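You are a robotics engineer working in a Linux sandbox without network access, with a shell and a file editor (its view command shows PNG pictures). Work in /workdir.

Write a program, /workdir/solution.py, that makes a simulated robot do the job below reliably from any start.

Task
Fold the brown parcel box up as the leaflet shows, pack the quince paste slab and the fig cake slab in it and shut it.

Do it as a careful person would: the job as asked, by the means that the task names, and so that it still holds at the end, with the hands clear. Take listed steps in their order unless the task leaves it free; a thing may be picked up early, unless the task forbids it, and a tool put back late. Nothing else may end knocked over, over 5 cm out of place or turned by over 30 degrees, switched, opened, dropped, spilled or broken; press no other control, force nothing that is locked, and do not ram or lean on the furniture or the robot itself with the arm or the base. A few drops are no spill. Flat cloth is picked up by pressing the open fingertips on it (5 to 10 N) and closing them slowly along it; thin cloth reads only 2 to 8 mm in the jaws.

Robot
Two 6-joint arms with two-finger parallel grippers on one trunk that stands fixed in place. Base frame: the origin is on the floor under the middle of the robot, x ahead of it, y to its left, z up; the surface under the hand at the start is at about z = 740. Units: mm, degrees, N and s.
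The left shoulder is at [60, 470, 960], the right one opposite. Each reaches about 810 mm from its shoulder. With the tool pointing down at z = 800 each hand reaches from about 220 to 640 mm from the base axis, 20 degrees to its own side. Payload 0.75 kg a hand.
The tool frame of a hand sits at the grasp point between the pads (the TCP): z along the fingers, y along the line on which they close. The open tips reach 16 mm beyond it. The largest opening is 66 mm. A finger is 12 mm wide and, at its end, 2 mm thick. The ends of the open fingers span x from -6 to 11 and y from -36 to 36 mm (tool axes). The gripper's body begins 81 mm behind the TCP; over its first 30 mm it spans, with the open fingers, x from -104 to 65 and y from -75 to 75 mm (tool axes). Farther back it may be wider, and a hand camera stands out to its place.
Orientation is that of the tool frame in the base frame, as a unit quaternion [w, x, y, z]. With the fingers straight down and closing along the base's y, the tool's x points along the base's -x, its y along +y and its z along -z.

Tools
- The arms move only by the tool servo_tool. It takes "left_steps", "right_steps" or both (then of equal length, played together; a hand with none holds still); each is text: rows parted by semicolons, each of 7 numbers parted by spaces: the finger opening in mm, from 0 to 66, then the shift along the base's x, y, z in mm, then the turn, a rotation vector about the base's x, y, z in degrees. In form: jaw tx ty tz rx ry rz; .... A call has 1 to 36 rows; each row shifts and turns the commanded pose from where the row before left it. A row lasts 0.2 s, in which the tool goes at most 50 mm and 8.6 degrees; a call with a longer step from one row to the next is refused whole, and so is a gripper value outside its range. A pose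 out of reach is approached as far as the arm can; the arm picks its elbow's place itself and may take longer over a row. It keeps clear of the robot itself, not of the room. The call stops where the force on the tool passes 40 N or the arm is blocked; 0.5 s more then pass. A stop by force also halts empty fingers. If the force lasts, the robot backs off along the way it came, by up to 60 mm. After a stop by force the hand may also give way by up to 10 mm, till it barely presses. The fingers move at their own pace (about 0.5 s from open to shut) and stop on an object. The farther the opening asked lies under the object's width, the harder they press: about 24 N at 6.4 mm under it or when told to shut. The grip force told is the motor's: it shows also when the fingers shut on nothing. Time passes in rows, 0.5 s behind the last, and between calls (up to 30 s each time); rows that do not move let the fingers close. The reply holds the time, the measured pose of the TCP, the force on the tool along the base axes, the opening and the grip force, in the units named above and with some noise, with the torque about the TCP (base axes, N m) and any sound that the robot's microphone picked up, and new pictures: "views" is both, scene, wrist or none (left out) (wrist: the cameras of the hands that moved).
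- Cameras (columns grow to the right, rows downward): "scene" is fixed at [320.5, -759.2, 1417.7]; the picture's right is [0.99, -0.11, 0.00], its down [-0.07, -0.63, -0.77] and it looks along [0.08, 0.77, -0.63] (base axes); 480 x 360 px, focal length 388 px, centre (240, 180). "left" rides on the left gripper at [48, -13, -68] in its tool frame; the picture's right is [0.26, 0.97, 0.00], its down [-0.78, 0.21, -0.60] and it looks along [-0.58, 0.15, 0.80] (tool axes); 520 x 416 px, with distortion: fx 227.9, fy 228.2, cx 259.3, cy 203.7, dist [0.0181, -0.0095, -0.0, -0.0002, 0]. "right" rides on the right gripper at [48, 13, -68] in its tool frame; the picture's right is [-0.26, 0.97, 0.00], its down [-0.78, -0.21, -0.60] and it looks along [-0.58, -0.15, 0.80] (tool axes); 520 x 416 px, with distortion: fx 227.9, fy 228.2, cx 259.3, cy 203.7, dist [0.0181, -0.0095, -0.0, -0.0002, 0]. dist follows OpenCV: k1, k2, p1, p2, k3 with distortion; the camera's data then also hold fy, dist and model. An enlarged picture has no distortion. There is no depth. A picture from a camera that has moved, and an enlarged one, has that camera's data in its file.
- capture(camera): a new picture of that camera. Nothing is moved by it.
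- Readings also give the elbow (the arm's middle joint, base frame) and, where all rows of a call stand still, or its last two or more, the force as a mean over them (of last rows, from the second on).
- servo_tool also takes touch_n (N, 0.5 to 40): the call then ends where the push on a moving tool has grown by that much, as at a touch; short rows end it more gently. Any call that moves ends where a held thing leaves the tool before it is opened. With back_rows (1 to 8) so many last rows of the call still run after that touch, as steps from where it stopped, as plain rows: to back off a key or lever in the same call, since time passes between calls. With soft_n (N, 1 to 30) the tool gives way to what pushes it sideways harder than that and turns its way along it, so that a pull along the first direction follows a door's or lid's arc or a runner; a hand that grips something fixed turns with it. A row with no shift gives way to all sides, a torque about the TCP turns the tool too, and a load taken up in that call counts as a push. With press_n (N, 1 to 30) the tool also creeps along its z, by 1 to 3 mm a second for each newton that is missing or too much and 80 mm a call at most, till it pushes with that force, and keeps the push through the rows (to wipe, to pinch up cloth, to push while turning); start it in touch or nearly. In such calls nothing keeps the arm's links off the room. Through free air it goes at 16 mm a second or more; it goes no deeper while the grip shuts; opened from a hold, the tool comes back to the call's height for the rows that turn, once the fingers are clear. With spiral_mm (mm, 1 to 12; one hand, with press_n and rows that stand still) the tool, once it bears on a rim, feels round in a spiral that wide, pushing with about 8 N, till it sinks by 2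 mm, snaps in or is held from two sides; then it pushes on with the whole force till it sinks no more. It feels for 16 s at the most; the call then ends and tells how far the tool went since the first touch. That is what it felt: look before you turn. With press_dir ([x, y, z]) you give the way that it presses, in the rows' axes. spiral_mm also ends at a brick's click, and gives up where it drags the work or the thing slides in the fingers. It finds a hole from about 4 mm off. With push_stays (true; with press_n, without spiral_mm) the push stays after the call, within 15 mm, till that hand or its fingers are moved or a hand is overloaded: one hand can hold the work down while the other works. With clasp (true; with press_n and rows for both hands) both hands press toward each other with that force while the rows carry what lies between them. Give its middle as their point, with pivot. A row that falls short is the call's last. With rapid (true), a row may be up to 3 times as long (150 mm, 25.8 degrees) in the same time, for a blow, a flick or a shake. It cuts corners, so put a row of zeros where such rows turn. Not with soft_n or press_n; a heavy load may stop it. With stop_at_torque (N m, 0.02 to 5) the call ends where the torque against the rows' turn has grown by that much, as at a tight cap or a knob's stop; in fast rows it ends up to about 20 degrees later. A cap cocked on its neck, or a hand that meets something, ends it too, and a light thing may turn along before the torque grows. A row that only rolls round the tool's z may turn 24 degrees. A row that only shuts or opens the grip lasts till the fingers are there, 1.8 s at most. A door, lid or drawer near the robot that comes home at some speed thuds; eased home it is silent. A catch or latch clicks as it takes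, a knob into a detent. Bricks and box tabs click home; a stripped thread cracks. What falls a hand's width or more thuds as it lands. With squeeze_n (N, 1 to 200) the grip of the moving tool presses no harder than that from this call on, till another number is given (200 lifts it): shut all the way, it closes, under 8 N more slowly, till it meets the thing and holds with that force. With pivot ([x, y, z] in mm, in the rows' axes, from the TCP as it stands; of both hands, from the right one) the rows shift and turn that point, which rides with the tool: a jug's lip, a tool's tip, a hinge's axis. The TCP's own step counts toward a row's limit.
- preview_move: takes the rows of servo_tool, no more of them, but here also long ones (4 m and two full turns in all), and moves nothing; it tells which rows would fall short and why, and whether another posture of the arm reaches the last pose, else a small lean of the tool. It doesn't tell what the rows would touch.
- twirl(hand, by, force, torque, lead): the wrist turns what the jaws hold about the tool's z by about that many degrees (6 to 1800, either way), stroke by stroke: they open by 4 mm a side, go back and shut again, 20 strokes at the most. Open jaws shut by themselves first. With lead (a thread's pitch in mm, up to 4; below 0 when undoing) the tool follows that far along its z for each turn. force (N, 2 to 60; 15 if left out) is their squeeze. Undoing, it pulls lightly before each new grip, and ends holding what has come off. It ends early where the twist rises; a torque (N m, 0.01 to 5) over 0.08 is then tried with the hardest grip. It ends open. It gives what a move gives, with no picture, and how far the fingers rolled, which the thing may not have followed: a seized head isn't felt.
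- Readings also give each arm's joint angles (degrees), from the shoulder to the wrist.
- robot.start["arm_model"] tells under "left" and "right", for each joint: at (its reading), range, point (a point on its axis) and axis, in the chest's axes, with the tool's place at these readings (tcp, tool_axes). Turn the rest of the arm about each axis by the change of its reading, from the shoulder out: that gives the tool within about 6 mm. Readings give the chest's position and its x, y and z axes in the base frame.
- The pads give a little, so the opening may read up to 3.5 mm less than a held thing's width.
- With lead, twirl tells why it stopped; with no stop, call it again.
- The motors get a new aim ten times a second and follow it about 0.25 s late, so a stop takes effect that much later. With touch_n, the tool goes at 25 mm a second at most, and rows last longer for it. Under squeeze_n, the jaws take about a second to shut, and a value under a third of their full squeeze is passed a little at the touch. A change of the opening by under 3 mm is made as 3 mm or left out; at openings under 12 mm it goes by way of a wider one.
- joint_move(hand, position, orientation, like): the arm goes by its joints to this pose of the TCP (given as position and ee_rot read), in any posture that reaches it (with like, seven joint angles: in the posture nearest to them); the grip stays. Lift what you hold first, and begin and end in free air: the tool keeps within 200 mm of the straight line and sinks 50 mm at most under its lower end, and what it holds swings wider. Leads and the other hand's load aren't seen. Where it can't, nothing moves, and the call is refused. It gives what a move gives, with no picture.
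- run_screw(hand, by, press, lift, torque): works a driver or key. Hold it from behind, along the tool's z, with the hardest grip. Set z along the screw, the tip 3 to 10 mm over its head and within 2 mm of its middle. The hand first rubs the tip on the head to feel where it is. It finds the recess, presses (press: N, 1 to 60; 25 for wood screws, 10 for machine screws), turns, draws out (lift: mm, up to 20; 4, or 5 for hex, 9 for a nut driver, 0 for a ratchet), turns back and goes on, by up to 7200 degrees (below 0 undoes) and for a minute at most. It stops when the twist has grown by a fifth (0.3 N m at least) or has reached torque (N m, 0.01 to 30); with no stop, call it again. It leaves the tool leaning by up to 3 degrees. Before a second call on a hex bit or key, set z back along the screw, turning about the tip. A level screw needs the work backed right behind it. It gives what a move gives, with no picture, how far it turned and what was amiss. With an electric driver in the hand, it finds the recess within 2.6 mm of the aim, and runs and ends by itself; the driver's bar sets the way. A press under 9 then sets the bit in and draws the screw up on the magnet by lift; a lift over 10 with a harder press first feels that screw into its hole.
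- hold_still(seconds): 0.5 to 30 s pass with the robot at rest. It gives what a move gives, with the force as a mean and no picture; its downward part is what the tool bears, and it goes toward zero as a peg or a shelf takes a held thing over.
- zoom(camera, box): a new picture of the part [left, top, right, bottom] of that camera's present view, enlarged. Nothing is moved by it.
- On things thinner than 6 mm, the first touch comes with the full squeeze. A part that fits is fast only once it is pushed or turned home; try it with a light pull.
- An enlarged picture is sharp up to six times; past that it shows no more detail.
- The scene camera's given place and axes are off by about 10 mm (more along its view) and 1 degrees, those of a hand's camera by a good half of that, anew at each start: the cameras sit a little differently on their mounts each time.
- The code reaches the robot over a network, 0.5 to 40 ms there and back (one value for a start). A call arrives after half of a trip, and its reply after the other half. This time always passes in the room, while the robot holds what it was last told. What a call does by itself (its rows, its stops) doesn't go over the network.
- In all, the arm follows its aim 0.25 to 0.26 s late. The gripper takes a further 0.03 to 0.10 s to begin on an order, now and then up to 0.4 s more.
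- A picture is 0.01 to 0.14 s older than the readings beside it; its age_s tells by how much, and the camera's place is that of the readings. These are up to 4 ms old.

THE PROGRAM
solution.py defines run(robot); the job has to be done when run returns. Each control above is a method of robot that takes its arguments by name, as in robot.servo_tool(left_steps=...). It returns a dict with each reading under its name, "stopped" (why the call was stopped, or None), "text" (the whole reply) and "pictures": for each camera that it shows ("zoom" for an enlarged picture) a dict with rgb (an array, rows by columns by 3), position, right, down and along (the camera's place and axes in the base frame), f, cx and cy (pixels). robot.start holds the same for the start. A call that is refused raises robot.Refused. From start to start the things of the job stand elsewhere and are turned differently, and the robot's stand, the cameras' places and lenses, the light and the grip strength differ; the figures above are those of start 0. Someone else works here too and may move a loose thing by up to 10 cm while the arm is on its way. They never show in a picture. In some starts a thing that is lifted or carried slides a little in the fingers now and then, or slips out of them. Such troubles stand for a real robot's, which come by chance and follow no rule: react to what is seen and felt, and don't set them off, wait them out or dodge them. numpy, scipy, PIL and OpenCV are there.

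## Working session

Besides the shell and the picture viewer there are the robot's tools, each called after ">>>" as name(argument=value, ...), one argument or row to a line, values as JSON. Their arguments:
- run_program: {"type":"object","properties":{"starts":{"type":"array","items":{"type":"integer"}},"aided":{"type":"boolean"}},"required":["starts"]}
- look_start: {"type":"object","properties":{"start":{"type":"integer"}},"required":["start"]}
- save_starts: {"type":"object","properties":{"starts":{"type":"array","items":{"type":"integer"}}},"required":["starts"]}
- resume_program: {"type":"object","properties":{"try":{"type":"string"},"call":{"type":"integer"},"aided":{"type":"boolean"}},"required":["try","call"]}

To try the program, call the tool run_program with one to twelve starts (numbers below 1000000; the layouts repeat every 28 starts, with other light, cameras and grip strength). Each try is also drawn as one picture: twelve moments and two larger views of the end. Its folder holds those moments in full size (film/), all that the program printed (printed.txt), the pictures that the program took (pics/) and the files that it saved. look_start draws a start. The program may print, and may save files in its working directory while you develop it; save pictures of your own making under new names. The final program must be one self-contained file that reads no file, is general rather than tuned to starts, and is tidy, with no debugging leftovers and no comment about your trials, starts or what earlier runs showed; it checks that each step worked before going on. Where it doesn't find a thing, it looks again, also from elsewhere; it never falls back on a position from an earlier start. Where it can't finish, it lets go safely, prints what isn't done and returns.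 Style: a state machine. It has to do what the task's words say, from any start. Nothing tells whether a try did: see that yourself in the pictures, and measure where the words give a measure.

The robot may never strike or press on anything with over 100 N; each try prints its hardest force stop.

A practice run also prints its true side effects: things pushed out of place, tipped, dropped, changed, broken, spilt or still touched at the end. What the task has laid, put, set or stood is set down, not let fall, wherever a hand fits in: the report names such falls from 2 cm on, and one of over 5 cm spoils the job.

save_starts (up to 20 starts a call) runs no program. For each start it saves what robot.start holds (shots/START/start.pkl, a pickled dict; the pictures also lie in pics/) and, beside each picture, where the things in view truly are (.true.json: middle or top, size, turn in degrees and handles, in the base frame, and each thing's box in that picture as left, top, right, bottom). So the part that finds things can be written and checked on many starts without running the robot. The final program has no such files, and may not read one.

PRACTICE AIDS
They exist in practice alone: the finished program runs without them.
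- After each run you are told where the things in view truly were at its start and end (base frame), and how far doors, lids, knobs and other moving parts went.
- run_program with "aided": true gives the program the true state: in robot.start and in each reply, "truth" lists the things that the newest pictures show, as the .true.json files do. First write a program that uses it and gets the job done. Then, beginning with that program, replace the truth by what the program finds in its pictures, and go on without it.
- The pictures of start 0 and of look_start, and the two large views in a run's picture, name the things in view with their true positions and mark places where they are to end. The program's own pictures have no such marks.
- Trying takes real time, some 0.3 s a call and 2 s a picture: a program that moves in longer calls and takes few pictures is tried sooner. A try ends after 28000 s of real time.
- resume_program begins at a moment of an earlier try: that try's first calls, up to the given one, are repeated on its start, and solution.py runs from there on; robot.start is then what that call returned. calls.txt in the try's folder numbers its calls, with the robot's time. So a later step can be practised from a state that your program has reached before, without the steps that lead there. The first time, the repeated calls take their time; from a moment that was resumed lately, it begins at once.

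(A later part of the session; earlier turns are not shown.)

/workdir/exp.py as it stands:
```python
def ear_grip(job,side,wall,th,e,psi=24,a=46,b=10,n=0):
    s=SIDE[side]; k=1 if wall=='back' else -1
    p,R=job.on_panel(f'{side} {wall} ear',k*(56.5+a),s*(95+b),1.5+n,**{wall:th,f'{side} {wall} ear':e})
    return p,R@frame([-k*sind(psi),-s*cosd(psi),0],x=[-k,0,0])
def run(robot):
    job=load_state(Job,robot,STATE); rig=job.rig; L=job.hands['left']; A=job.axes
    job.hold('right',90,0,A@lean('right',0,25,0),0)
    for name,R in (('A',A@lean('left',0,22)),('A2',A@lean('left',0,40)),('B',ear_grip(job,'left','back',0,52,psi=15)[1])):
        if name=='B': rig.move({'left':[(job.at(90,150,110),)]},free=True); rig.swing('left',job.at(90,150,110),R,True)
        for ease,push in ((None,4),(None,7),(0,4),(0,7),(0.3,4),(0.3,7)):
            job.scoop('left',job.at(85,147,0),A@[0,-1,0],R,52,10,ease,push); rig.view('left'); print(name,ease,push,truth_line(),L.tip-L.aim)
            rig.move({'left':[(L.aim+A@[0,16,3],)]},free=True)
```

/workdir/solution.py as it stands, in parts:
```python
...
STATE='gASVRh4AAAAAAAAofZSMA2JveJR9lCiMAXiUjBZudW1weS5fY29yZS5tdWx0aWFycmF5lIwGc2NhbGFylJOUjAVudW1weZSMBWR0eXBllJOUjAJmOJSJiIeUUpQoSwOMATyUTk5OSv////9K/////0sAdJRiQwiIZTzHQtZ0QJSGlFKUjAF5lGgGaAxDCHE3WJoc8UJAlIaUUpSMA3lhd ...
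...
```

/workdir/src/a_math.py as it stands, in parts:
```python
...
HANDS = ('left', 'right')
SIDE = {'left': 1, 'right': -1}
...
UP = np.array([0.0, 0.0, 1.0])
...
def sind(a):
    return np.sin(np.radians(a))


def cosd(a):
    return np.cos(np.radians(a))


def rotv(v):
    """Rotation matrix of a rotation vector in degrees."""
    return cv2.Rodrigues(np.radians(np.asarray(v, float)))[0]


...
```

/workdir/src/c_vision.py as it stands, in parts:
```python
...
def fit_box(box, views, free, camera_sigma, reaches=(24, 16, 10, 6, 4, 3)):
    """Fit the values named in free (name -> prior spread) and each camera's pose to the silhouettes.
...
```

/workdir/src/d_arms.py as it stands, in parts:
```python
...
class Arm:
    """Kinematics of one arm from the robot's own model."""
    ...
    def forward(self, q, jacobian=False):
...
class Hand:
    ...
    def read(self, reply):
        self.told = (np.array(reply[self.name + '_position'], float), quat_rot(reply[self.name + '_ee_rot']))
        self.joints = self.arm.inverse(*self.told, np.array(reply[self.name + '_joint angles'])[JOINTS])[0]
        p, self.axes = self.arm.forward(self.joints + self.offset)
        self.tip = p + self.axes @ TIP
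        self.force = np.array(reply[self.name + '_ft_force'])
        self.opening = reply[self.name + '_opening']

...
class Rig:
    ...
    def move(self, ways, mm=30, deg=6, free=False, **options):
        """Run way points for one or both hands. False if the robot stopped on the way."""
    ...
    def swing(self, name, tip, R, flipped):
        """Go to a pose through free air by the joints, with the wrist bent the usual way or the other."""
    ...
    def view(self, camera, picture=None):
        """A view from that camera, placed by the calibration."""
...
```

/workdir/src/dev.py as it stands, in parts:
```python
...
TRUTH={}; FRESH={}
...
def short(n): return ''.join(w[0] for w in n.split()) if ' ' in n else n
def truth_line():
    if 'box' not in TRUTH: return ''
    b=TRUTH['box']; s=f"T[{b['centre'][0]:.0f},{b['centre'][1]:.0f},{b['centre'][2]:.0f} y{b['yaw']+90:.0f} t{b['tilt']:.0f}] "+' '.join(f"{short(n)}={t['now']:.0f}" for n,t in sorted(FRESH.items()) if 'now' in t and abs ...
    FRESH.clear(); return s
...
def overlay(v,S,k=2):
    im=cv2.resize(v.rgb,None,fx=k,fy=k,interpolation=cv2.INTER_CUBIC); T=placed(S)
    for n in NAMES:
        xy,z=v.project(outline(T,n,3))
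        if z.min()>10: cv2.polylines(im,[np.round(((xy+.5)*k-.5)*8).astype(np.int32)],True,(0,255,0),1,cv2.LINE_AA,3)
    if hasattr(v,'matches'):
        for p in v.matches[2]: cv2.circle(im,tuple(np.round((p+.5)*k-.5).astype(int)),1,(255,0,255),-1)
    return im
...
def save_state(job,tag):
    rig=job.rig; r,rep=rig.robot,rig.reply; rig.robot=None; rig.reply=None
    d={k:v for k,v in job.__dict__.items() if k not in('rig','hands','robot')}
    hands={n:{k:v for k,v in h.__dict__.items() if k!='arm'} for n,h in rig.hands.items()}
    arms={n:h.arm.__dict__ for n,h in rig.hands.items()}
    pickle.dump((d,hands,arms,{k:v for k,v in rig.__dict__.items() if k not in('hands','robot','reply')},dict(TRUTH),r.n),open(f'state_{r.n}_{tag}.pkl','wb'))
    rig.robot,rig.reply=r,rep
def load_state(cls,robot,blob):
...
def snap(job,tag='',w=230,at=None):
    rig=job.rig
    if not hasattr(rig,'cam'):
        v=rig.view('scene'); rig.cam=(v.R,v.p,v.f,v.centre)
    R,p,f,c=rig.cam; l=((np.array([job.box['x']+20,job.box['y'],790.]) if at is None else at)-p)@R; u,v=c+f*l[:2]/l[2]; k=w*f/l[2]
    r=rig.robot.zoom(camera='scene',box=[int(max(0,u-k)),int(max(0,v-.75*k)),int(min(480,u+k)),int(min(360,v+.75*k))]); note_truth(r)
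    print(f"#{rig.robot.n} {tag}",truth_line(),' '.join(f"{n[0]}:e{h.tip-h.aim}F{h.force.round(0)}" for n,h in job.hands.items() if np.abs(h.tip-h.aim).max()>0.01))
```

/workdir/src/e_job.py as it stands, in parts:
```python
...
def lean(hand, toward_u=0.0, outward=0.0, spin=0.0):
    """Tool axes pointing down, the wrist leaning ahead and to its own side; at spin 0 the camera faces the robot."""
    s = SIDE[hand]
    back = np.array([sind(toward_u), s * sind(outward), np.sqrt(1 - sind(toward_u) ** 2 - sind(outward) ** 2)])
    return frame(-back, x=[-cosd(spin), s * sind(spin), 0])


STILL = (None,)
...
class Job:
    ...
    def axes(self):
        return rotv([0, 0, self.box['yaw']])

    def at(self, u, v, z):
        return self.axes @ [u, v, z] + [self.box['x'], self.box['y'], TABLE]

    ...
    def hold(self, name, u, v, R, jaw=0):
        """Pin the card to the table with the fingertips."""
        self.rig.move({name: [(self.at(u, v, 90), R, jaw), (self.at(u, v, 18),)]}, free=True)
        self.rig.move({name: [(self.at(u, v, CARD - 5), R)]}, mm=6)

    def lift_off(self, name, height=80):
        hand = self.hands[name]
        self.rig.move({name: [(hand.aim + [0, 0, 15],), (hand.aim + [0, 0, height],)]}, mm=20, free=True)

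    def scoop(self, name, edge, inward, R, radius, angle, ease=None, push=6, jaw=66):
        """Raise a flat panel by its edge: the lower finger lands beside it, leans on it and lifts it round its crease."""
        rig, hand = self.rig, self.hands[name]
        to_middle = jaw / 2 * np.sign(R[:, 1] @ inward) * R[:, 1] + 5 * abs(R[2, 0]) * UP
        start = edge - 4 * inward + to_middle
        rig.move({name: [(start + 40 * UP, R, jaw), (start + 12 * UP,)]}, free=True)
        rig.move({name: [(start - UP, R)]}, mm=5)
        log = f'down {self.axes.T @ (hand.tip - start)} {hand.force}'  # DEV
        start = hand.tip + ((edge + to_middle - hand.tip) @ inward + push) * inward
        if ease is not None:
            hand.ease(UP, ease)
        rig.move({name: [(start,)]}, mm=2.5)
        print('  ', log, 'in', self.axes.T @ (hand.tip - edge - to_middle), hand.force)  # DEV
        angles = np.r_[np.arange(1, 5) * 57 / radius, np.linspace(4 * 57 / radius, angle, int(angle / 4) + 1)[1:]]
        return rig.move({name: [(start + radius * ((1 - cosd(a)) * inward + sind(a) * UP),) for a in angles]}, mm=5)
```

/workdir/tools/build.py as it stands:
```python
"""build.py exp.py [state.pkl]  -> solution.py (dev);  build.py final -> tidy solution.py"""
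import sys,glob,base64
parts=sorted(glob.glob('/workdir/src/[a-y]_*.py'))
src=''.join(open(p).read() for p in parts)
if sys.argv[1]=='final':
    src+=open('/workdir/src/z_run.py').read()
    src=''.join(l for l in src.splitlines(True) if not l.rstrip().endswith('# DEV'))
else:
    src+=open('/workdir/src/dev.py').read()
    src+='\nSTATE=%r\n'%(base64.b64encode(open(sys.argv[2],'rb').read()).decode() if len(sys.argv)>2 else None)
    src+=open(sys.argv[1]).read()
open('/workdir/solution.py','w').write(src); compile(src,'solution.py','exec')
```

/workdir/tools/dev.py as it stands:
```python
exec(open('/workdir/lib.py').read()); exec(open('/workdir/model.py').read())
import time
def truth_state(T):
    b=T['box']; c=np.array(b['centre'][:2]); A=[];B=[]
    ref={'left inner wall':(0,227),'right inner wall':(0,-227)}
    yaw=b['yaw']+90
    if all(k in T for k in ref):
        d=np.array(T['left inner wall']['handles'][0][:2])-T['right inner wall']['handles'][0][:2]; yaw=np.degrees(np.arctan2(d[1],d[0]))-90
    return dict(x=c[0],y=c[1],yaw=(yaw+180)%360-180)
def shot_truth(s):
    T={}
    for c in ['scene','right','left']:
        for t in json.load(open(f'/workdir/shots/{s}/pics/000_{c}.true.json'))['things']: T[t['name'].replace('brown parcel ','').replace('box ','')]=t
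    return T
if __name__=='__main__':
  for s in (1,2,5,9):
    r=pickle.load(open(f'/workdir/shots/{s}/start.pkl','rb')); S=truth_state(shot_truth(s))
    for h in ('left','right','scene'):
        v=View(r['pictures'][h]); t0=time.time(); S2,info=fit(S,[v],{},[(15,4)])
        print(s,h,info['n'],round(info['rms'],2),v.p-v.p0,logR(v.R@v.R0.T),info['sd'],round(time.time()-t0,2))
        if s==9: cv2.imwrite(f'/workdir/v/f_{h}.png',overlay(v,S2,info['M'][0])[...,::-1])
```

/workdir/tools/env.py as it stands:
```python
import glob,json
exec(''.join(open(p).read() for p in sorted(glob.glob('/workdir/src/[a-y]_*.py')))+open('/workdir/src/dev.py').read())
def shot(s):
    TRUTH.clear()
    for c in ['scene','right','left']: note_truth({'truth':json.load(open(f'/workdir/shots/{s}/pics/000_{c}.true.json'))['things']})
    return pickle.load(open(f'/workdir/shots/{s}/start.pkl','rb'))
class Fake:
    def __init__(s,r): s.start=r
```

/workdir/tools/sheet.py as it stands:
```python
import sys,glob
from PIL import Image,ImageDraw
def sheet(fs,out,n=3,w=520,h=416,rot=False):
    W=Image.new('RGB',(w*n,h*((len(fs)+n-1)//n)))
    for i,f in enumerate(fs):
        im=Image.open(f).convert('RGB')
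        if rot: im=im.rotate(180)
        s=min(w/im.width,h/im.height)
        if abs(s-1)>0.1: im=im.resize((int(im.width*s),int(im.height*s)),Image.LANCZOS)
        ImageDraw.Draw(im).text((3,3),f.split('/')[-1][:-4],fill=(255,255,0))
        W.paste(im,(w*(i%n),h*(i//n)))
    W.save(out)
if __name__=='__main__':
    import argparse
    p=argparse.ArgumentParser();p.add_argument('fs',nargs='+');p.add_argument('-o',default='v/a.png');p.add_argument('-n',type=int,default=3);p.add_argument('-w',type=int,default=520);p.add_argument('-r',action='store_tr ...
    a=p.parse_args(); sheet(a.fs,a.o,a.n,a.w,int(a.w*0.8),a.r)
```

>>> resume_program(
  try="017_start0",
  call=9,
  aided=true,
)

```text
start 0: the program ran to its end; ended at 145 s after 112 calls; force stops 0; side effects: sweet box back is still touched; picture: runs/021_start0/film.png
truly, at the start (base frame, mm): brown parcel box middle [331.0, 38.0, 741.0], turned -89.0 degrees; quince paste slab middle [463.0, 295.0, 750.0], turned -106.0 degrees; brown parcel box inside top [335.0, 38.0, 743.0], turned -89.0 degrees; fig cake slab middle [377.0, -335.0, 750.0], turned -114.0 degrees; brown parcel box left back ear middle [416.0, 160.0, 741.0], turned to 0.0 degrees (shut 90.0, open 0.0); brown parcel box right wall top middle [334.0, -129.0, 741.0], turned to 0.0 degrees (shut 90.0, open 0.0); brown parcel box right inner wall middle [335.0, -164.0, 741.0], turned to 0.0 degrees (shut 90.0, open 0.0); brown parcel box left wall top middle [327.0, 205.0, 741.0], turned to 0.0 degrees (shut 90.0, open 0.0); brown parcel box left inner wall middle [326.0, 240.0, 741.0], turned to 0.0 degrees (shut 90.0, open 0.0); brown parcel box right outer wall middle [334.0, -93.0, 741.0], turned to -0.0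 degrees (shut 90.0, open 0.0); brown parcel box left outer wall middle [328.0, 169.0, 741.0], turned to -0.0 degrees (shut 90.0, open 0.0); brown parcel box right front ear middle [246.0, -84.0, 741.0], turned to -0.0 degrees (shut 90.0, open 0.0); brown parcel box left lid wing middle [505.0, 153.0, 741.0], turned to 0.0 degrees (shut 90.0, open 0.0); brown parcel box right back ear middle [421.0, -80.0, 741.0], turned to 0.0 degrees (shut 90.0, open 0.0); brown parcel box left front ear middle [241.0, 156.0, 741.0], turned to -0.0 degrees (shut 90.0, open 0.0); brown parcel box back wall middle [420.0, 40.0, 741.0], turned to -0.0 degrees (shut 90.0, open 0.0)
truly, at the end (base frame, mm): brown parcel box middle [335.0, 37.0, 742.0], turned -90.0 degrees; quince paste slab middle [463.0, 295.0, 750.0], turned -106.0 degrees; brown parcel box inside top [339.0, 37.0, 743.0], turned -90.0 degrees; fig cake slab middle [377.0, -335.0, 750.0], turned -114.0 degrees; brown parcel box back wall middle [425.0, 38.0, 741.0], turned to -0.0 degrees (shut 90.0, open 0.0); brown parcel box left back ear middle [422.0, 158.0, 742.0], turned to 0.8 degrees (shut 90.0, open 0.0); brown parcel box lid middle [512.0, 38.0, 741.0], turned to 0.0 degrees (shut 90.0, open 0.0); brown parcel box left outer wall middle [334.0, 168.0, 742.0], turned to 0.0 degrees (shut 90.0, open 0.0); brown parcel box left wall top middle [334.0, 204.0, 742.0], turned to -0.0 degrees (shut 90.0, open 0.0); brown parcel box left lid wing middle [511.0, 149.0, 742.0], turned to 0.0 degrees (shut 90.0, open 0.0); brown parcel box left inner wall middle [334.0, 239.0, 742.0], turned to -0.0 degrees (shut 90.0, open 0.0); brown parcel box right back ear middle [424.0, -82.0, 742.0], turned to 0.0 degrees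 (shut 90.0, open 0.0); brown parcel box right lid wing middle [513.0, -73.0, 742.0], turned to 0.0 degrees (shut 90.0, open 0.0); brown parcel box right outer wall middle [336.0, -94.0, 742.0], turned to 0.0 degrees (shut 90.0, open 0.0); brown parcel box tuck flap middle [596.0, 39.0, 741.0], turned to -0.0 degrees (shut 90.0, open 0.0); brown parcel box front wall middle [247.0, 36.0, 742.0], turned to -0.0 degrees (shut 90.0, open 0.0)
truly, parts that move: brown parcel box left back ear turns from 90 (shut) to 0 (open) degrees: 0 at the start, 0 to 6.3 on the way, 0.8 at the end; brown parcel box right wall top turns from 90 (shut) to 0 (open) degrees: 0 at the start, 0 to 0 on the way, -0 at the end; brown parcel box right inner wall turns from 90 (shut) to 0 (open) degrees: 0 at the start, 0 to 0 on the way, 0 at the end; brown parcel box left wall top turns from 90 (shut) to 0 (open) degrees: 0 at the start, 0 to 0 on the way, -0 at the end; brown parcel box left inner wall turns from 90 (shut) to 0 (open) degrees: 0 at the start, 0 to 0 on the way, -0 at the end; brown parcel box right outer wall turns from 90 (shut) to 0 (open) degrees: -0 at the start, -0 to -0 on the way, 0 at the end; brown parcel box left outer wall turns from 90 (shut) to 0 (open) degrees: -0 at the start, -0 to -0 on the way, 0 at the end; brown parcel box right front ear turns from 90 (shut) to 0 (open) degrees: -0 at the start, -0 to -0 on the way, -0 at the end
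   down [-0.2  0.5  0.4] [-13.2   8.5  10.8] in [2.7 1.7 0.3] [-8.8 11.8  7.3]
A None 4 T[335,39,742 y1 t0] lbe=5 [ 3.5  4.6 -4.9]
   down [-0.9  1.4  0.4] [-4.9  5.5  7.7] in [ 1.7 -0.3  0.3] [-8.6 10.9  6.3]
A None 7 T[335,39,742 y1 t0] lbe=5 [ 2.8  7.1 -5.2]
   down [ 0.6 -0.2  0.5] [-5.6  4.7  3.9] in [ 1.8 -0.5  0.3] [-7.   8.   3.9]
A 0 4 T[335,39,742 y1 t0] lbe=5 [ 1.1  3.9 -5.4]
   down [-0.8  1.9  0.3] [-0.6  3.3  7.6] in [-1.1 -1.1  0.2] [-8.9 11.4  6.1]
A 0 7 T[336,38,742 y0 t0] lbe=5 [ 0.5  6.  -5.3]
   down [ 1.  -0.5  0.4] [-7.3  7.8  7.9] in [ 3.6 -0.8  0.6] [-8.6  8.2  6.1]
A 0.3 4 T[336,38,742 y0 t0] lbe=4 [ 2.7  3.  -6. ]
   down [-0.7  0.9  0.3] [-1.3  1.9 11.1] in [ 1.8 -0.3  0.3] [-6.7 10.1  7.9]
A 0.3 7 T[336,38,742 y0 t0] lbe=6 [ 3.1  6.1 -4.7]
   down [-0.2  1.   1.1] [-1.7  5.5 10.9] in [2.  2.2 0.9] [-10.8  13.7  14.2]
A2 None 4 T[336,38,742 y0 t0] lbe=4 [ 0.6  3.  -6. ]
   down [ 1.  -1.2  1.2] [-6.7  5.7  8.7] in [ 4.8 -1.9  0.8] [-8.9 12.2  8.7]
A2 None 7 T[336,38,742 y0 t0] lbe=4 [ 4.1  5.7 -6.6]
   down [0.3 0.  0.9] [ 0.2  3.8 10.7] in [2.5 0.3 1.1] [-8.1 11.  10.1]
A2 0 4 T[336,38,742 y0 t0] lbe=5 [ 1.   2.6 -4.2]
   down [ 1.2 -0.8  1.1] [-5.1  4.4  8.6] in [3.4 1.4 1.2] [-13.8  19.7  21. ]
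A2 0 7 T[336,37,742 y0 t0] lbe=3 [ 0.7  5.4 -6.4]
   down [1.6 1.  0.9] [-9.   5.2 10.3] in [4.7 2.4 0.8] [-8.1 10.6 10. ]
A2 0.3 4 T[336,37,742 y0 t0]  [ 1.4  2.1 -2.7]
   down [ 0.3 -0.   0.8] [-8.5  9.5 12.6] in [ 3.7 -0.7  1.2] [-9.5 12.1 12.3]
A2 0.3 7 T[336,37,742 y0 t0] lbe=5 [ 3.1  5.4 -5.6]
   down [0.5 0.8 0.9] [-7.   8.4 10. ] in [3.1 0.6 1.2] [-8.   9.   7.9]
B None 4 T[336,37,742 y0 t0] lbe=6 [ 1.8  3.  -3.7]
   down [ 1.4 -0.5  1.1] [-4.5  3.2  8.2] in [3.1 0.6 1.1] [-6.8 10.7 10.4]
B None 7 T[336,37,742 y0 t0] lbe=3 [ 0.6  5.9 -6.8]
   down [-0.9 -0.4  1. ] [-6.8  3.9 11.9] in [-0.1  2.8  1. ] [-10.3  11.7  12.4]
B 0 4 T[335,37,742 y0 t0] lbe=2 [-1.6  3.1 -7.2]
   down [-1.7  1.1  1.2] [2.5 2.7 9.3] in [ 0.6 -1.7  1.2] [-8.6 10.4  8.9]
B 0 7 T[335,37,742 y0 t0] lbe=5 [ 1.7  5.9 -5.3]
   down [-1.  -0.5  1.1] [-5.6  6.1 10. ] in [ 0.1 -0.9  1.5] [-6.9  8.5  7.1]
B 0.3 4 T[335,37,742 y0 t0] lbe=3 [-1.6  3.1 -6.8]
   down [ 0.4 -0.6  1.1] [-9.7  8.  12.5] in [ 3.4 -0.9  0.9] [-10.4  11.8  11.1]
B 0.3 7 T[335,37,742 y0 t0] lbe=3 [ 3.   5.9 -7.8]
```

```bash
cd /workdir; python3 - <<'EOF'
p='/workdir/src/e_job.py'; s=open(p).read()
i=s.index("    def scoop(")
s=s[:i]+'''    def scoop(self, name, edge, inward, R, radius, angle, jaw=66):
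        """Raise a flat panel by its edge: the lower finger lands beside it, leans on it and lifts it round its crease."""
        rig, hand = self.rig, self.hands[name]
        touching = edge + jaw / 2 * np.sign(R[:, 1] @ inward) * R[:, 1] + 5 * abs(R[2, 0]) * UP
        start = touching - 4 * inward
        rig.move({name: [(start + 40 * UP, R, jaw), (start + 12 * UP,)]}, free=True)
        rig.move({name: [(start - UP, R)]}, mm=5)
        way = [(touching + 7 * inward,)]
        for a in np.r_[1:5, 5:angle + 1:3]:
            push = np.interp(a, [10, 35], [7, 4])
            way.append((touching + (push + radius * (1 - cosd(a))) * inward + radius * sind(a) * UP,))
        return rig.move({name: way}, mm=3)

    def look(self, cameras=HANDS, free=None, spread=6):
        """Update the box's place, and the creases named in free, from new pictures."""
        views = [self.rig.view(c) for c in cameras]
        free = {'x': spread, 'y': spread, 'yaw': spread / 3, **(free or {})}
        box, left_over, count = fit_box(self.box, views, free, (0.7, 0.25))
        print('   look', count, ' '.join(f'{short(k)}={box[k]:.1f}~{left_over[k]:.1f}' for k in free), truth_line())  # DEV
        for v in views:  # DEV
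            cv2.imwrite(f'o{self.rig.robot.n:03d}_{v.camera}.jpg', overlay(v, box)[..., ::-1])  # DEV
        self.box = box
        return left_over
'''
open(p,'w').write(s)
s=open('/workdir/exp.py').read().replace('psi=24','psi=20')
s=s[:s.index('def run')]+'''def run(robot):
    job=load_state(Job,robot,STATE); rig=job.rig; L=job.hands['left']; A=job.axes; E=50
    p,R=ear_grip(job,'left','back',0,E)
    rig.swing('left',job.at(90,170,90),R,True)
    job.hold('right',92,0,A@lean('right',0,25,0),0); job.look(['left'])
    job.scoop('left',job.at(92,147,0),A@[0,-1,0],R,52,E); job.look(['left'],{'left back ear':0.01})
    rig.move({'left':[(ear_grip(job,'left','back',0,E,a=40,b=42,n=31)[0],R),(ear_grip(job,'left','back',0,E,n=30)[0],R)]},mm=5); snap(job,'in')
    rig.move({'left':[(ear_grip(job,'left','back',0,E,n=max(0,j/2-3))[0],R,j) for j in (58,50,42,34,26,18,12,0,0,0)]},mm=6); print(L.opening)
    job.lift_off('right',30); job.hold('right',-60,35,A@lean('right',0,25,90),66); snap(job,'pinched')
    save_state(job,'pinched'); last=0
    for th in (45,100,120,145,165):
        rig.move({'left':[ear_grip(job,'left','back',t,E*cosd(t),a=46-3*(t>=90)) for t in range(last+5,th+1,5)]},mm=5,deg=5); snap(job,f'th{th}'); last=th
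        if th==100: job.lift_off('right',30); rig.move({'right':[(job.at(-60,-330,150),)]},free=True); snap(job,'free')
    rig.move({'left':[ear_grip(job,'left','back',t,E*cosd(t)) for t in range(160,84,-5)]},mm=5,deg=5)
    rig.move({'left':[(None,None,30),STILL,(L.aim-70*L.R[:,2],)]},mm=10); snap(job,'released')
'''
open('/workdir/exp.py','w').write(s)
EOF
python3 tools/build.py exp.py runs/017_start0/state_9_cal.pkl
```

```text
(no output)
```

>>> resume_program(
  try="017_start0",
  call=9,
  aided=true,
)

```text
start 0: the program ran to its end; ended at 77 s after 32 calls; force stops 0; side effects: none; picture: runs/022_start0/film.png
truly, at the start (base frame, mm): brown parcel box middle [331.0, 38.0, 741.0], turned -89.0 degrees; quince paste slab middle [463.0, 295.0, 750.0], turned -106.0 degrees; brown parcel box inside top [335.0, 38.0, 743.0], turned -89.0 degrees; fig cake slab middle [377.0, -335.0, 750.0], turned -114.0 degrees; brown parcel box left back ear middle [416.0, 160.0, 741.0], turned to 0.0 degrees (shut 90.0, open 0.0); brown parcel box right wall top middle [334.0, -129.0, 741.0], turned to 0.0 degrees (shut 90.0, open 0.0); brown parcel box right inner wall middle [335.0, -164.0, 741.0], turned to 0.0 degrees (shut 90.0, open 0.0); brown parcel box left wall top middle [327.0, 205.0, 741.0], turned to 0.0 degrees (shut 90.0, open 0.0); brown parcel box left inner wall middle [326.0, 240.0, 741.0], turned to 0.0 degrees (shut 90.0, open 0.0); brown parcel box right outer wall middle [334.0, -93.0, 741.0], turned to -0.0 degrees (shut 90.0, open 0.0); brown parcel box left outer wall middle [328.0, 169.0, 741.0], turned to -0.0 degrees (shut 90.0, open 0.0); brown parcel box right front ear middle [246.0, -84.0, 741.0],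 turned to -0.0 degrees (shut 90.0, open 0.0); brown parcel box left lid wing middle [505.0, 153.0, 741.0], turned to 0.0 degrees (shut 90.0, open 0.0); brown parcel box right back ear middle [421.0, -80.0, 741.0], turned to 0.0 degrees (shut 90.0, open 0.0); brown parcel box left front ear middle [241.0, 156.0, 741.0], turned to -0.0 degrees (shut 90.0, open 0.0); brown parcel box back wall middle [420.0, 40.0, 741.0], turned to -0.0 degrees (shut 90.0, open 0.0)
truly, at the end (base frame, mm): brown parcel box middle [333.0, 39.0, 742.0], turned -89.0 degrees; quince paste slab middle [463.0, 295.0, 750.0], turned -106.0 degrees; brown parcel box inside top [337.0, 39.0, 743.0], turned -89.0 degrees; fig cake slab middle [377.0, -335.0, 750.0], turned -114.0 degrees; brown parcel box left inner wall middle [331.0, 241.0, 742.0], turned to -0.0 degrees (shut 90.0, open 0.0); brown parcel box left wall top middle [332.0, 206.0, 742.0], turned to -0.0 degrees (shut 90.0, open 0.0); brown parcel box left back ear middle [420.0, 160.0, 742.0], turned to 0.0 degrees (shut 90.0, open 0.0); brown parcel box left outer wall middle [332.0, 170.0, 742.0], turned to 0.0 degrees (shut 90.0, open 0.0); brown parcel box left lid wing middle [509.0, 152.0, 742.0], turned to 0.0 degrees (shut 90.0, open 0.0); brown parcel box left front ear middle [244.0, 158.0, 742.0], turned to 0.0 degrees (shut 90.0, open 0.0); brown parcel box back wall middle [422.0, 40.0, 742.0], turned to -0.0 degrees (shut 90.0, open 0.0); brown parcel box right inner wall middle [335.0, -163.0, 742.0], turned to -0.0 degrees (shut 90.0, open 0.0); brown parcel box lid middle [510.0, 41.0, 741.0], turned to 0.0 degrees (shut 90.0, open 0.0); brown parcel box front wall middle [244.0, 38.0, 742.0], turned to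 -0.0 degrees (shut 90.0, open 0.0); brown parcel box right wall top middle [335.0, -128.0, 742.0], turned to -0.0 degrees (shut 90.0, open 0.0); brown parcel box right outer wall middle [334.0, -92.0, 742.0], turned to 0.0 degrees (shut 90.0, open 0.0)
truly, parts that move: brown parcel box left back ear turns from 90 (shut) to 0 (open) degrees: 0 at the start, 0 to 0.9 on the way, 0 at the end; brown parcel box right wall top turns from 90 (shut) to 0 (open) degrees: 0 at the start, 0 to 0 on the way, -0 at the end; brown parcel box right inner wall turns from 90 (shut) to 0 (open) degrees: 0 at the start, 0 to 0 on the way, -0 at the end; brown parcel box left wall top turns from 90 (shut) to 0 (open) degrees: 0 at the start, 0 to 0 on the way, -0 at the end; brown parcel box left inner wall turns from 90 (shut) to 0 (open) degrees: 0 at the start, 0 to 0 on the way, -0 at the end; brown parcel box right outer wall turns from 90 (shut) to 0 (open) degrees: -0 at the start, -0 to -0 on the way, 0 at the end; brown parcel box left outer wall turns from 90 (shut) to 0 (open) degrees: -0 at the start, -0 to -0 on the way, 0 at the end; brown parcel box right front ear turns from 90 (shut) to 0 (open) degrees: -0 at the start, -0 to -0 on the way, 0 at the end
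   look 156 x=334.6~1.2 y=40.3~0.8 yaw=0.9~0.3 T[333,41,742 y1 t0] 
   look 122 x=336.2~1.0 y=39.3~0.9 yaw=0.2~0.3 lbe=0.0~0.0 T[334,40,742 y1 t0] 
#20 in T[334,40,742 y1 t0]  l:e[ 0.2  0.8 -1.5]F[-7.  5.  5.] r:e[3.4 2.1 4.8]F[-4. -8.  6.]
0.0
#25 pinched T[334,40,742 y0 t0]  l:e[-0.8  1.5 -1.6]F[ 2. -1.  2.] r:e[2.2 1.2 6.1]F[ 1.  1. 12.]
#27 th45 T[334,40,742 y0 t0]  l:e[ 0.5  1.8 -2.2]F[ 5. -3. -5.] r:e[2.3 1.4 6.1]F[ 2. -1. 13.]
#29 th100 T[334,40,742 y0 t0]  l:e[ 0.8  0.  -0.1]F[-3.  1. -1.] r:e[2.3 1.4 6.1]F[ 2.  0. 13.]
#32 free T[333,39,742 y1 t0]  l:e[ 0.9  0.1 -0.2]F[-3.  1. -1.]
#34 th120 T[333,39,742 y1 t0]  l:e[-0.1  0.9 -0.4]F[ 2. -1. -5.] r:e[ 0.  -1.1  0.2]F[ 6.  5. -1.]
#36 th145 T[333,39,742 y1 t0]  l:e[-0.3  1.5 -0.2]F[ 5. -2. -5.] r:e[ 0.  -1.1  0.2]F[ 6.  3. -3.]
#38 th165 T[333,39,742 y1 t0]  l:e[-0.   3.7  0.1]F[ 4. -2. -4.] r:e[ 0.  -1.1  0.2]F[ 5.  4. -1.]
#41 released T[333,39,742 y1 t0]  l:e[ 0.7 -0.7  1.5]F[ 5. -2. -6.] r:e[ 0.  -1.2  0.2]F[ 5.  4. -1.]
```

```bash
cd /workdir; ls runs/022_start0; python3 tools/sheet.py -n 2 -w 780 runs/022_start0/o*.jpg
```

```text
calls.txt
film
film.png
o013_left.jpg
o017_left.jpg
pics
printed.txt
solution.py
state_25_pinched.pkl
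```

View /workdir/v/a.png

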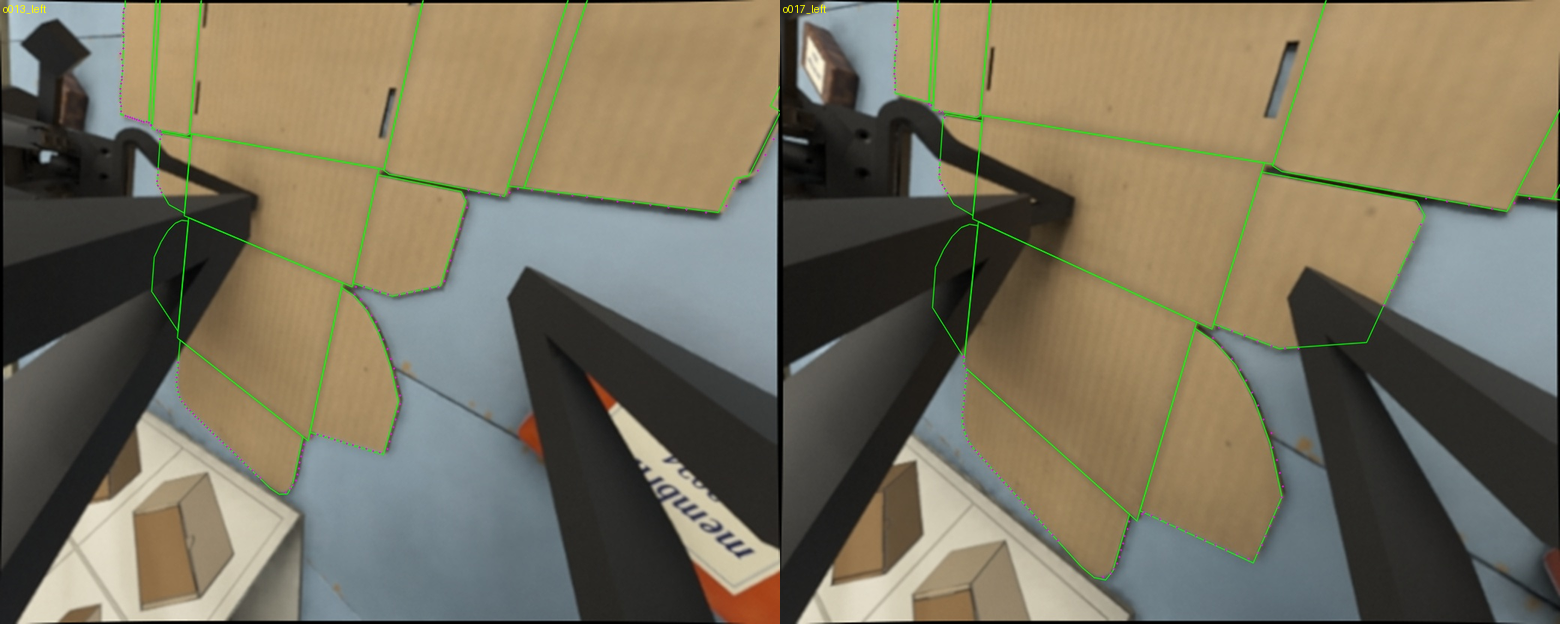

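```bash
cd /workdir; python3 - <<'EOF'
p='/workdir/src/e_job.py'; s=open(p).read()
s=s.replace("""        way = [(touching + 7 * inward,)]
""","""        touching[2] = hand.tip[2]
        rig.move({name: [(touching + 7 * inward,)]}, mm=2.5)
        print('   in', self.axes.T @ (hand.tip - touching), hand.force)  # DEV
        way = []
""")
open(p,'w').write(s)
s=open('/workdir/exp.py').read()
s=s[:s.index('def run')]+'''def run(robot):
    job=load_state(Job,robot,STATE); rig=job.rig; L=job.hands['left']; A=job.axes; E=50
    p,R=ear_grip(job,'left','back',0,E)
    rig.move({'left':[(job.at(85,130,70),A@lean('left',0,20))]},free=True)
    job.hold('right',85,0,A@lean('right',0,25,0),0); job.look(['left'])
    job.scoop('left',job.at(85,147,0),A@[0,-1,0],A@lean('left',0,20),52,58); rig.view('left'); print(truth_line())
    rig.move({'left':[(L.aim+A@[0,30,10],),(L.aim+A@[0,50,60],)]},free=True)
    rig.swing('left',job.at(95,170,90),R,True); job.look(['left'],{'left back ear':30}); e0=job.box['left back ear']
    if TRUTH['left back ear']['now']<10: return
    save_state(job,'scooped')
    G=lambda e,b,n,a=46,j=30:(ear_grip(job,'left','back',0,e,a=a,b=b,n=0)[0]+ear_grip(job,'left','back',0,e,n=n)[0]-ear_grip(job,'left','back',0,e)[0]+j/2*R[:,1]*np.sign(R[2,1]),R,j)
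    rig.move({'left':[G(e0,75,-12,38)]},free=True)
    rig.move({'left':[G(e0,38,-9,38),G(35,36,-3,38),G(E,34,-2,38),G(E,10,-3)]},mm=5); snap(job,'in')
    rig.move({'left':[G(E,10,-3,j=22),G(E,10,-3,j=14),(p,R,0),STILL,STILL]},mm=6); print(L.opening)
    job.lift_off('right',30); job.hold('right',-60,35,A@lean('right',0,25,90),66); snap(job,'pinched')
    save_state(job,'pinched'); last=0
    for th in (45,100,120,145,165):
        rig.move({'left':[ear_grip(job,'left','back',t,E*cosd(t),a=46-3*(t>=90)) for t in range(last+5,th+1,5)]},mm=5,deg=5); snap(job,f'th{th}'); last=th
        if th==100: job.lift_off('right',30); rig.move({'right':[(job.at(-60,-330,150),)]},free=True); snap(job,'free')
    rig.move({'left':[ear_grip(job,'left','back',t,E*cosd(t)) for t in range(160,84,-5)]},mm=5,deg=5)
    rig.move({'left':[(None,None,30),STILL,(L.aim-70*L.R[:,2],)]},mm=10); snap(job,'released')
'''
open('/workdir/exp.py','w').write(s)
EOF
python3 tools/build.py exp.py runs/017_start0/state_9_cal.pkl
```

```text
(no output)
```

>>> resume_program(
  try="017_start0",
  call=9,
  aided=true,
)

```text
start 0: the program ran to its end; ended at 39 s after 12 calls; force stops 0; side effects: sweet box back is still touched; picture: runs/023_start0/film.png
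truly, at the start (base frame, mm): brown parcel box middle [331.0, 38.0, 741.0], turned -89.0 degrees; quince paste slab middle [463.0, 295.0, 750.0], turned -106.0 degrees; brown parcel box inside top [335.0, 38.0, 743.0], turned -89.0 degrees; fig cake slab middle [377.0, -335.0, 750.0], turned -114.0 degrees; brown parcel box left back ear middle [416.0, 160.0, 741.0], turned to 0.0 degrees (shut 90.0, open 0.0); brown parcel box right wall top middle [334.0, -129.0, 741.0], turned to 0.0 degrees (shut 90.0, open 0.0); brown parcel box right inner wall middle [335.0, -164.0, 741.0], turned to 0.0 degrees (shut 90.0, open 0.0); brown parcel box left wall top middle [327.0, 205.0, 741.0], turned to 0.0 degrees (shut 90.0, open 0.0); brown parcel box left inner wall middle [326.0, 240.0, 741.0], turned to 0.0 degrees (shut 90.0, open 0.0); brown parcel box right outer wall middle [334.0, -93.0, 741.0], turned to -0.0 degrees (shut 90.0, open 0.0); brown parcel box left outer wall middle [328.0, 169.0, 741.0], turned to -0.0 degrees (shut 90.0, open 0.0); brown parcel box right front ear middle [246.0, -84.0, 741.0], turned to -0.0 degrees (shut 90.0, open 0.0); brown parcel box left lid wing middle [505.0, 153.0, 741.0], turned to 0.0 degrees (shut 90.0, open 0.0); brown parcel box right back ear middle [421.0, -80.0, 741.0], turned to 0.0 degrees (shut 90.0, open 0.0); brown parcel box left front ear middle [241.0, 156.0, 741.0], turned to -0.0 degrees (shut 90.0, open 0.0); brown parcel box back wall middle [420.0, 40.0, 741.0], turned to -0.0 degrees (shut 90.0, open 0.0)
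truly, at the end (base frame, mm): brown parcel box middle [333.0, 38.0, 742.0], turned -89.0 degrees; quince paste slab middle [463.0, 295.0, 750.0], turned -106.0 degrees; brown parcel box inside top [337.0, 38.0, 743.0], turned -89.0 degrees; fig cake slab middle [377.0, -335.0, 750.0], turned -114.0 degrees; brown parcel box back wall middle [422.0, 39.0, 741.0], turned to -0.0 degrees (shut 90.0, open 0.0); brown parcel box lid middle [509.0, 40.0, 741.0], turned to 0.0 degrees (shut 90.0, open 0.0); brown parcel box left back ear middle [418.0, 159.0, 742.0], turned to 1.5 degrees (shut 90.0, open 0.0); brown parcel box right back ear middle [422.0, -81.0, 742.0], turned to 0.0 degrees (shut 90.0, open 0.0); brown parcel box right lid wing middle [511.0, -71.0, 742.0], turned to 0.0 degrees (shut 90.0, open 0.0); brown parcel box left wall top middle [330.0, 205.0, 742.0], turned to -0.0 degrees (shut 90.0, open 0.0); brown parcel box left inner wall middle [330.0, 240.0, 742.0], turned to -0.0 degrees (shut 90.0, open 0.0); brown parcel box left lid wing middle [508.0, 151.0, 742.0], turned to 0.0 degrees (shut 90.0, open 0.0); brown parcel box left outer wall middle [331.0, 169.0, 742.0], turned to 0.0 degrees (shut 90.0, open 0.0); brown parcel box right outer wall middle [334.0, -93.0, 742.0], turned to 0.0 degrees (shut 90.0, open 0.0); brown parcel box tuck flap middle [593.0, 41.0, 742.0], turned to -0.0 degrees (shut 90.0, open 0.0); brown parcel box front wall middle [244.0, 36.0, 742.0], turned to -0.0 degrees (shut 90.0, open 0.0)
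truly, parts that move: brown parcel box left back ear turns from 90 (shut) to 0 (open) degrees: 0 at the start, 0 to 1.5 on the way, 1.5 at the end; brown parcel box right wall top turns from 90 (shut) to 0 (open) degrees: 0 at the start, 0 to 0 on the way, 0 at the end; brown parcel box right inner wall turns from 90 (shut) to 0 (open) degrees: 0 at the start, 0 to 0 on the way, 0 at the end; brown parcel box left wall top turns from 90 (shut) to 0 (open) degrees: 0 at the start, 0 to 0 on the way, -0 at the end; brown parcel box left inner wall turns from 90 (shut) to 0 (open) degrees: 0 at the start, 0 to 0 on the way, -0 at the end; brown parcel box right outer wall turns from 90 (shut) to 0 (open) degrees: -0 at the start, -0 to -0 on the way, 0 at the end; brown parcel box left outer wall turns from 90 (shut) to 0 (open) degrees: -0 at the start, -0 to -0 on the way, 0 at the end; brown parcel box right front ear turns from 90 (shut) to 0 (open) degrees: -0 at the start, -0 to -0 on the way, -0 at the end
   look 95 x=333.8~1.1 y=39.6~1.0 yaw=0.7~0.3 T[332,40,742 y1 t0] 
   in [ 3.7 -0.9  0. ] [-9.6 11.6  7.8]
T[333,38,742 y1 t0] 
   look 142 x=333.2~1.3 y=38.9~0.9 yaw=0.1~0.3 lbe=3.2~1.2 T[333,38,742 y1 t0]
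```

```bash
cd /workdir; cat > exp2.py <<'EOF'
def run(robot):
    job=load_state(Job,robot,STATE); rig=job.rig; log=[]; rng=np.random.default_rng(1)
    def rec(tag):
        log.append((tag,{n:(h.q+h.lag,h.joints,h.force,np.array(rig.reply[n+'_torque']),h.q) for n,h in job.hands.items()}))
    for ang in ((0,20,0),(15,35,60)):
        P={h:job.at(0,SIDE[h]*190,3) for h in HANDS}
        rig.move({h:[(P[h]+60*UP,job.axes@lean(h,*ang),0),(P[h]+15*UP,)] for h in HANDS},free=True); rec('new')
        rig.move({h:[(P[h],),STILL,STILL] for h in HANDS},mm=5); rec('')
        for i in range(9):
            d=np.r_[rng.uniform(-3,3,2),-rng.uniform(3,10)]; t=rng.uniform(-1.5,1.5,3)
            rig.move({h:[(P[h]+d,rotv(t)@job.axes@lean(h,*ang)),STILL,STILL,STILL] for h in HANDS},mm=5); rec('')
        rig.move({h:[(P[h]+60*UP,),STILL,STILL] for h in HANDS}); rec('')
        for i in range(6):
            d=rng.uniform(-25,25,3)+60*UP; t=rng.uniform(-10,10,3)
            rig.move({h:[(P[h]+d,rotv(t)@job.axes@lean(h,*ang)),STILL,STILL,STILL] for h in HANDS},mm=10); rec('free')
    pickle.dump((log,{n:h.arm.__dict__ for n,h in job.hands.items()}),open('log.pkl','wb'))
EOF
python3 tools/build.py exp2.py runs/017_start0/state_9_cal.pkl
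```

```text
(no output)
```

>>> resume_program(
  try="017_start0",
  call=9,
)

```text
start 0: the program ran to its end; ended at 79 s after 36 calls; force stops 0; side effects: none; picture: runs/024_start0/film.png
truly, at the start (base frame, mm): brown parcel box middle [331.0, 38.0, 741.0], turned -89.0 degrees; quince paste slab middle [463.0, 295.0, 750.0], turned -106.0 degrees; brown parcel box inside top [335.0, 38.0, 743.0], turned -89.0 degrees; fig cake slab middle [377.0, -335.0, 750.0], turned -114.0 degrees; brown parcel box left back ear middle [416.0, 160.0, 741.0], turned to 0.0 degrees (shut 90.0, open 0.0); brown parcel box right wall top middle [334.0, -129.0, 741.0], turned to 0.0 degrees (shut 90.0, open 0.0); brown parcel box right inner wall middle [335.0, -164.0, 741.0], turned to 0.0 degrees (shut 90.0, open 0.0); brown parcel box left wall top middle [327.0, 205.0, 741.0], turned to 0.0 degrees (shut 90.0, open 0.0); brown parcel box left inner wall middle [326.0, 240.0, 741.0], turned to 0.0 degrees (shut 90.0, open 0.0); brown parcel box right outer wall middle [334.0, -93.0, 741.0], turned to -0.0 degrees (shut 90.0, open 0.0); brown parcel box left outer wall middle [328.0, 169.0, 741.0], turned to -0.0 degrees (shut 90.0, open 0.0); brown parcel box right front ear middle [246.0, -84.0, 741.0], turned to -0.0 degrees (shut 90.0, open 0.0); brown parcel box left lid wing middle [505.0, 153.0, 741.0], turned to 0.0 degrees (shut 90.0, open 0.0); brown parcel box right back ear middle [421.0, -80.0, 741.0], turned to 0.0 degrees (shut 90.0, open 0.0); brown parcel box left front ear middle [241.0, 156.0, 741.0], turned to -0.0 degrees (shut 90.0, open 0.0); brown parcel box back wall middle [420.0, 40.0, 741.0], turned to -0.0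 degrees (shut 90.0, open 0.0)
truly, at the end (base frame, mm): brown parcel box middle [332.0, 39.0, 742.0], turned -89.0 degrees; quince paste slab middle [463.0, 295.0, 750.0], turned -106.0 degrees; brown parcel box inside top [336.0, 39.0, 743.0], turned -89.0 degrees; fig cake slab middle [377.0, -335.0, 750.0], turned -114.0 degrees; brown parcel box right inner wall middle [336.0, -163.0, 742.0], turned to 0.1 degrees (shut 90.0, open 0.0); brown parcel box left inner wall middle [327.0, 241.0, 742.0], turned to 0.2 degrees (shut 90.0, open 0.0); brown parcel box right wall top middle [335.0, -128.0, 742.0], turned to -0.1 degrees (shut 90.0, open 0.0); brown parcel box left wall top middle [328.0, 206.0, 742.0], turned to -0.2 degrees (shut 90.0, open 0.0); brown parcel box left outer wall middle [329.0, 170.0, 742.0], turned to 0.0 degrees (shut 90.0, open 0.0); brown parcel box right outer wall middle [334.0, -92.0, 742.0], turned to 0.0 degrees (shut 90.0, open 0.0); brown parcel box left back ear middle [417.0, 161.0, 742.0], turned to 0.0 degrees (shut 90.0, open 0.0); brown parcel box left front ear middle [242.0, 157.0, 742.0], turned to 0.0 degrees (shut 90.0, open 0.0); brown parcel box right front ear middle [247.0, -83.0, 742.0], turned to 0.0 degrees (shut 90.0, open 0.0); brown parcel box left lid wing middle [506.0, 153.0, 742.0], turned to 0.0 degrees (shut 90.0, open 0.0); brown parcel box right lid wing middle [511.0, -69.0, 742.0], turned to 0.0 degrees (shut 90.0, open 0.0); brown parcel box back wall middle [421.0, 41.0, 742.0], turned to -0.0 degrees (shut 90.0, open 0.0)
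truly, parts that move: brown parcel box left back ear turns from 90 (shut) to 0 (open) degrees: 0 at the start, 0 to 0 on the way, 0 at the end; brown parcel box right wall top turns from 90 (shut) to 0 (open) degrees: 0 at the start, -0.2 to 0 on the way, -0.1 at the end; brown parcel box right inner wall turns from 90 (shut) to 0 (open) degrees: 0 at the start, 0 to 0.2 on the way, 0.1 at the end; brown parcel box left wall top turns from 90 (shut) to 0 (open) degrees: 0 at the start, -0.2 to 0 on the way, -0.2 at the end; brown parcel box left inner wall turns from 90 (shut) to 0 (open) degrees: 0 at the start, 0 to 0.2 on the way, 0.2 at the end; brown parcel box right outer wall turns from 90 (shut) to 0 (open) degrees: -0 at the start, -0 to -0 on the way, 0 at the end; brown parcel box left outer wall turns from 90 (shut) to 0 (open) degrees: -0 at the start, -0 to -0 on the way, 0 at the end; brown parcel box right front ear turns from 90 (shut) to 0 (open) degrees: -0 at the start, -0 to -0 on the way, 0 at the end
```

```bash
cd /workdir; cat > /tmp/k.py <<'EOF'
exec(open('/workdir/tools/env.py').read()); np.set_printoptions(precision=2)
log,arms=pickle.load(open(sorted(glob.glob('runs/*/log.pkl'))[-1],'rb'))
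for n in HANDS:
    arm=Arm.__new__(Arm); arm.__dict__.update(arms[n]); E=[];T=[];seg=[];k=-1;fr=[];lead=[]
    for tag,d in log:
        k+=tag=='new'; qc,q,F,M,qd=d[n]; J=arm.forward(q,True)[2]
        T.append(-(np.degrees(J[:3].T)@F/1000+J[3:].T@M)); E.append(qc-q); seg.append(k); fr.append(tag=='free'); lead.append(qc-qd)
    E,T,seg,fr,lead=map(np.array,(E,T,seg,fr,lead))
    for j in range(6):
        A=np.c_[E[:,j],seg==0,seg==1]; c,*_=np.linalg.lstsq(A,T[:,j],rcond=None)
        print(n,j,'kp Nm/deg %.3f'%c[0],'off',c[1:],'res %.3f'%np.std(A@c-T[:,j]),'free tau',T[fr,j],'lead',np.sign(lead[fr,j]).astype(int) if n=='left' and j<3 else '')
EOF
python3 /tmp/k.py
```

```text
left 0 kp Nm/deg 2.630 off [-0.04  0.64] res 0.671 free tau [-0.09 -0.33  0.08 -0.51 -1.01  0.8  -0.57  0.62  0.7  -0.95 -1.   -0.39] lead [ 1 -1  1 -1 -1  1  1  1  1 -1 -1  1]
left 1 kp Nm/deg 1.888 off [0.55 0.63] res 1.631 free tau [-0.56  1.08 -0.59  0.04 -0.35 -0.74 -0.25 -0.39 -0.63  0.18 -0.09 -0.19] lead [ 1  1 -1  1  1 -1  1 -1 -1  1  1  1]
left 2 kp Nm/deg 3.615 off [-0.23 -0.71] res 0.910 free tau [-2.3   1.29  1.39 -1.49 -1.97  1.21 -2.01  1.53  1.28 -1.4  -2.27 -1.63] lead [-1  1  1 -1 -1  1 -1  1  1 -1 -1 -1]
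left 3 kp Nm/deg 0.095 off [0.09 0.27] res 0.382 free tau [ 0.27 -0.29 -0.08  0.28  0.11 -0.06  0.45 -0.18 -0.07  0.37  0.5   0.43] lead 
left 4 kp Nm/deg 1.686 off [-0.55 -0.62] res 1.068 free tau [-1.    0.14  0.89 -0.61 -1.01  0.88 -0.94  0.93  0.93 -0.76 -1.16 -0.94] lead 
left 5 kp Nm/deg 0.020 off [-0.01 -0.03] res 0.059 free tau [-0.03  0.03 -0.03  0.03 -0.04 -0.02 -0.01  0.05  0.05  0.03 -0.03 -0.04] lead 
right 0 kp Nm/deg 2.213 off [-0.08 -0.06] res 0.605 free tau [ 0.17  0.66  0.35 -0.68 -0.08 -0.07 -0.05 -1.13  0.19 -0.45  1.28 -0.73] lead 
right 1 kp Nm/deg 1.699 off [1.25 1.5 ] res 1.595 free tau [-0.84  1.31 -0.63 -0.66 -0.86 -0.82  1.6  -0.13  1.22 -0.12 -0.77  0.62] lead 
right 2 kp Nm/deg 3.136 off [1.08 0.22] res 1.280 free tau [ 1.76  1.07  1.52 -2.32  1.51  1.81  1.07 -2.01  0.43 -1.72  1.83 -1.11] lead 
right 3 kp Nm/deg 0.271 off [0.03 0.06] res 0.385 free tau [-0.24 -0.09 -0.15 -0.01 -0.12 -0.19 -0.35  0.42 -0.19  0.29 -0.17  0.22] lead 
right 4 kp Nm/deg 1.198 off [-0.13 -0.73] res 1.151 free tau [ 1.36  0.12  0.65 -1.16  1.05  1.13 -0.38 -1.01 -0.16 -0.9   1.4  -0.84] lead 
right 5 kp Nm/deg 0.009 off [-0.   -0.05] res 0.059 free tau [ 0.01 -0.01 -0.02 -0.01  0.03 -0.06  0.01 -0.03 -0.02 -0.02  0.02  0.02] lead 
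```

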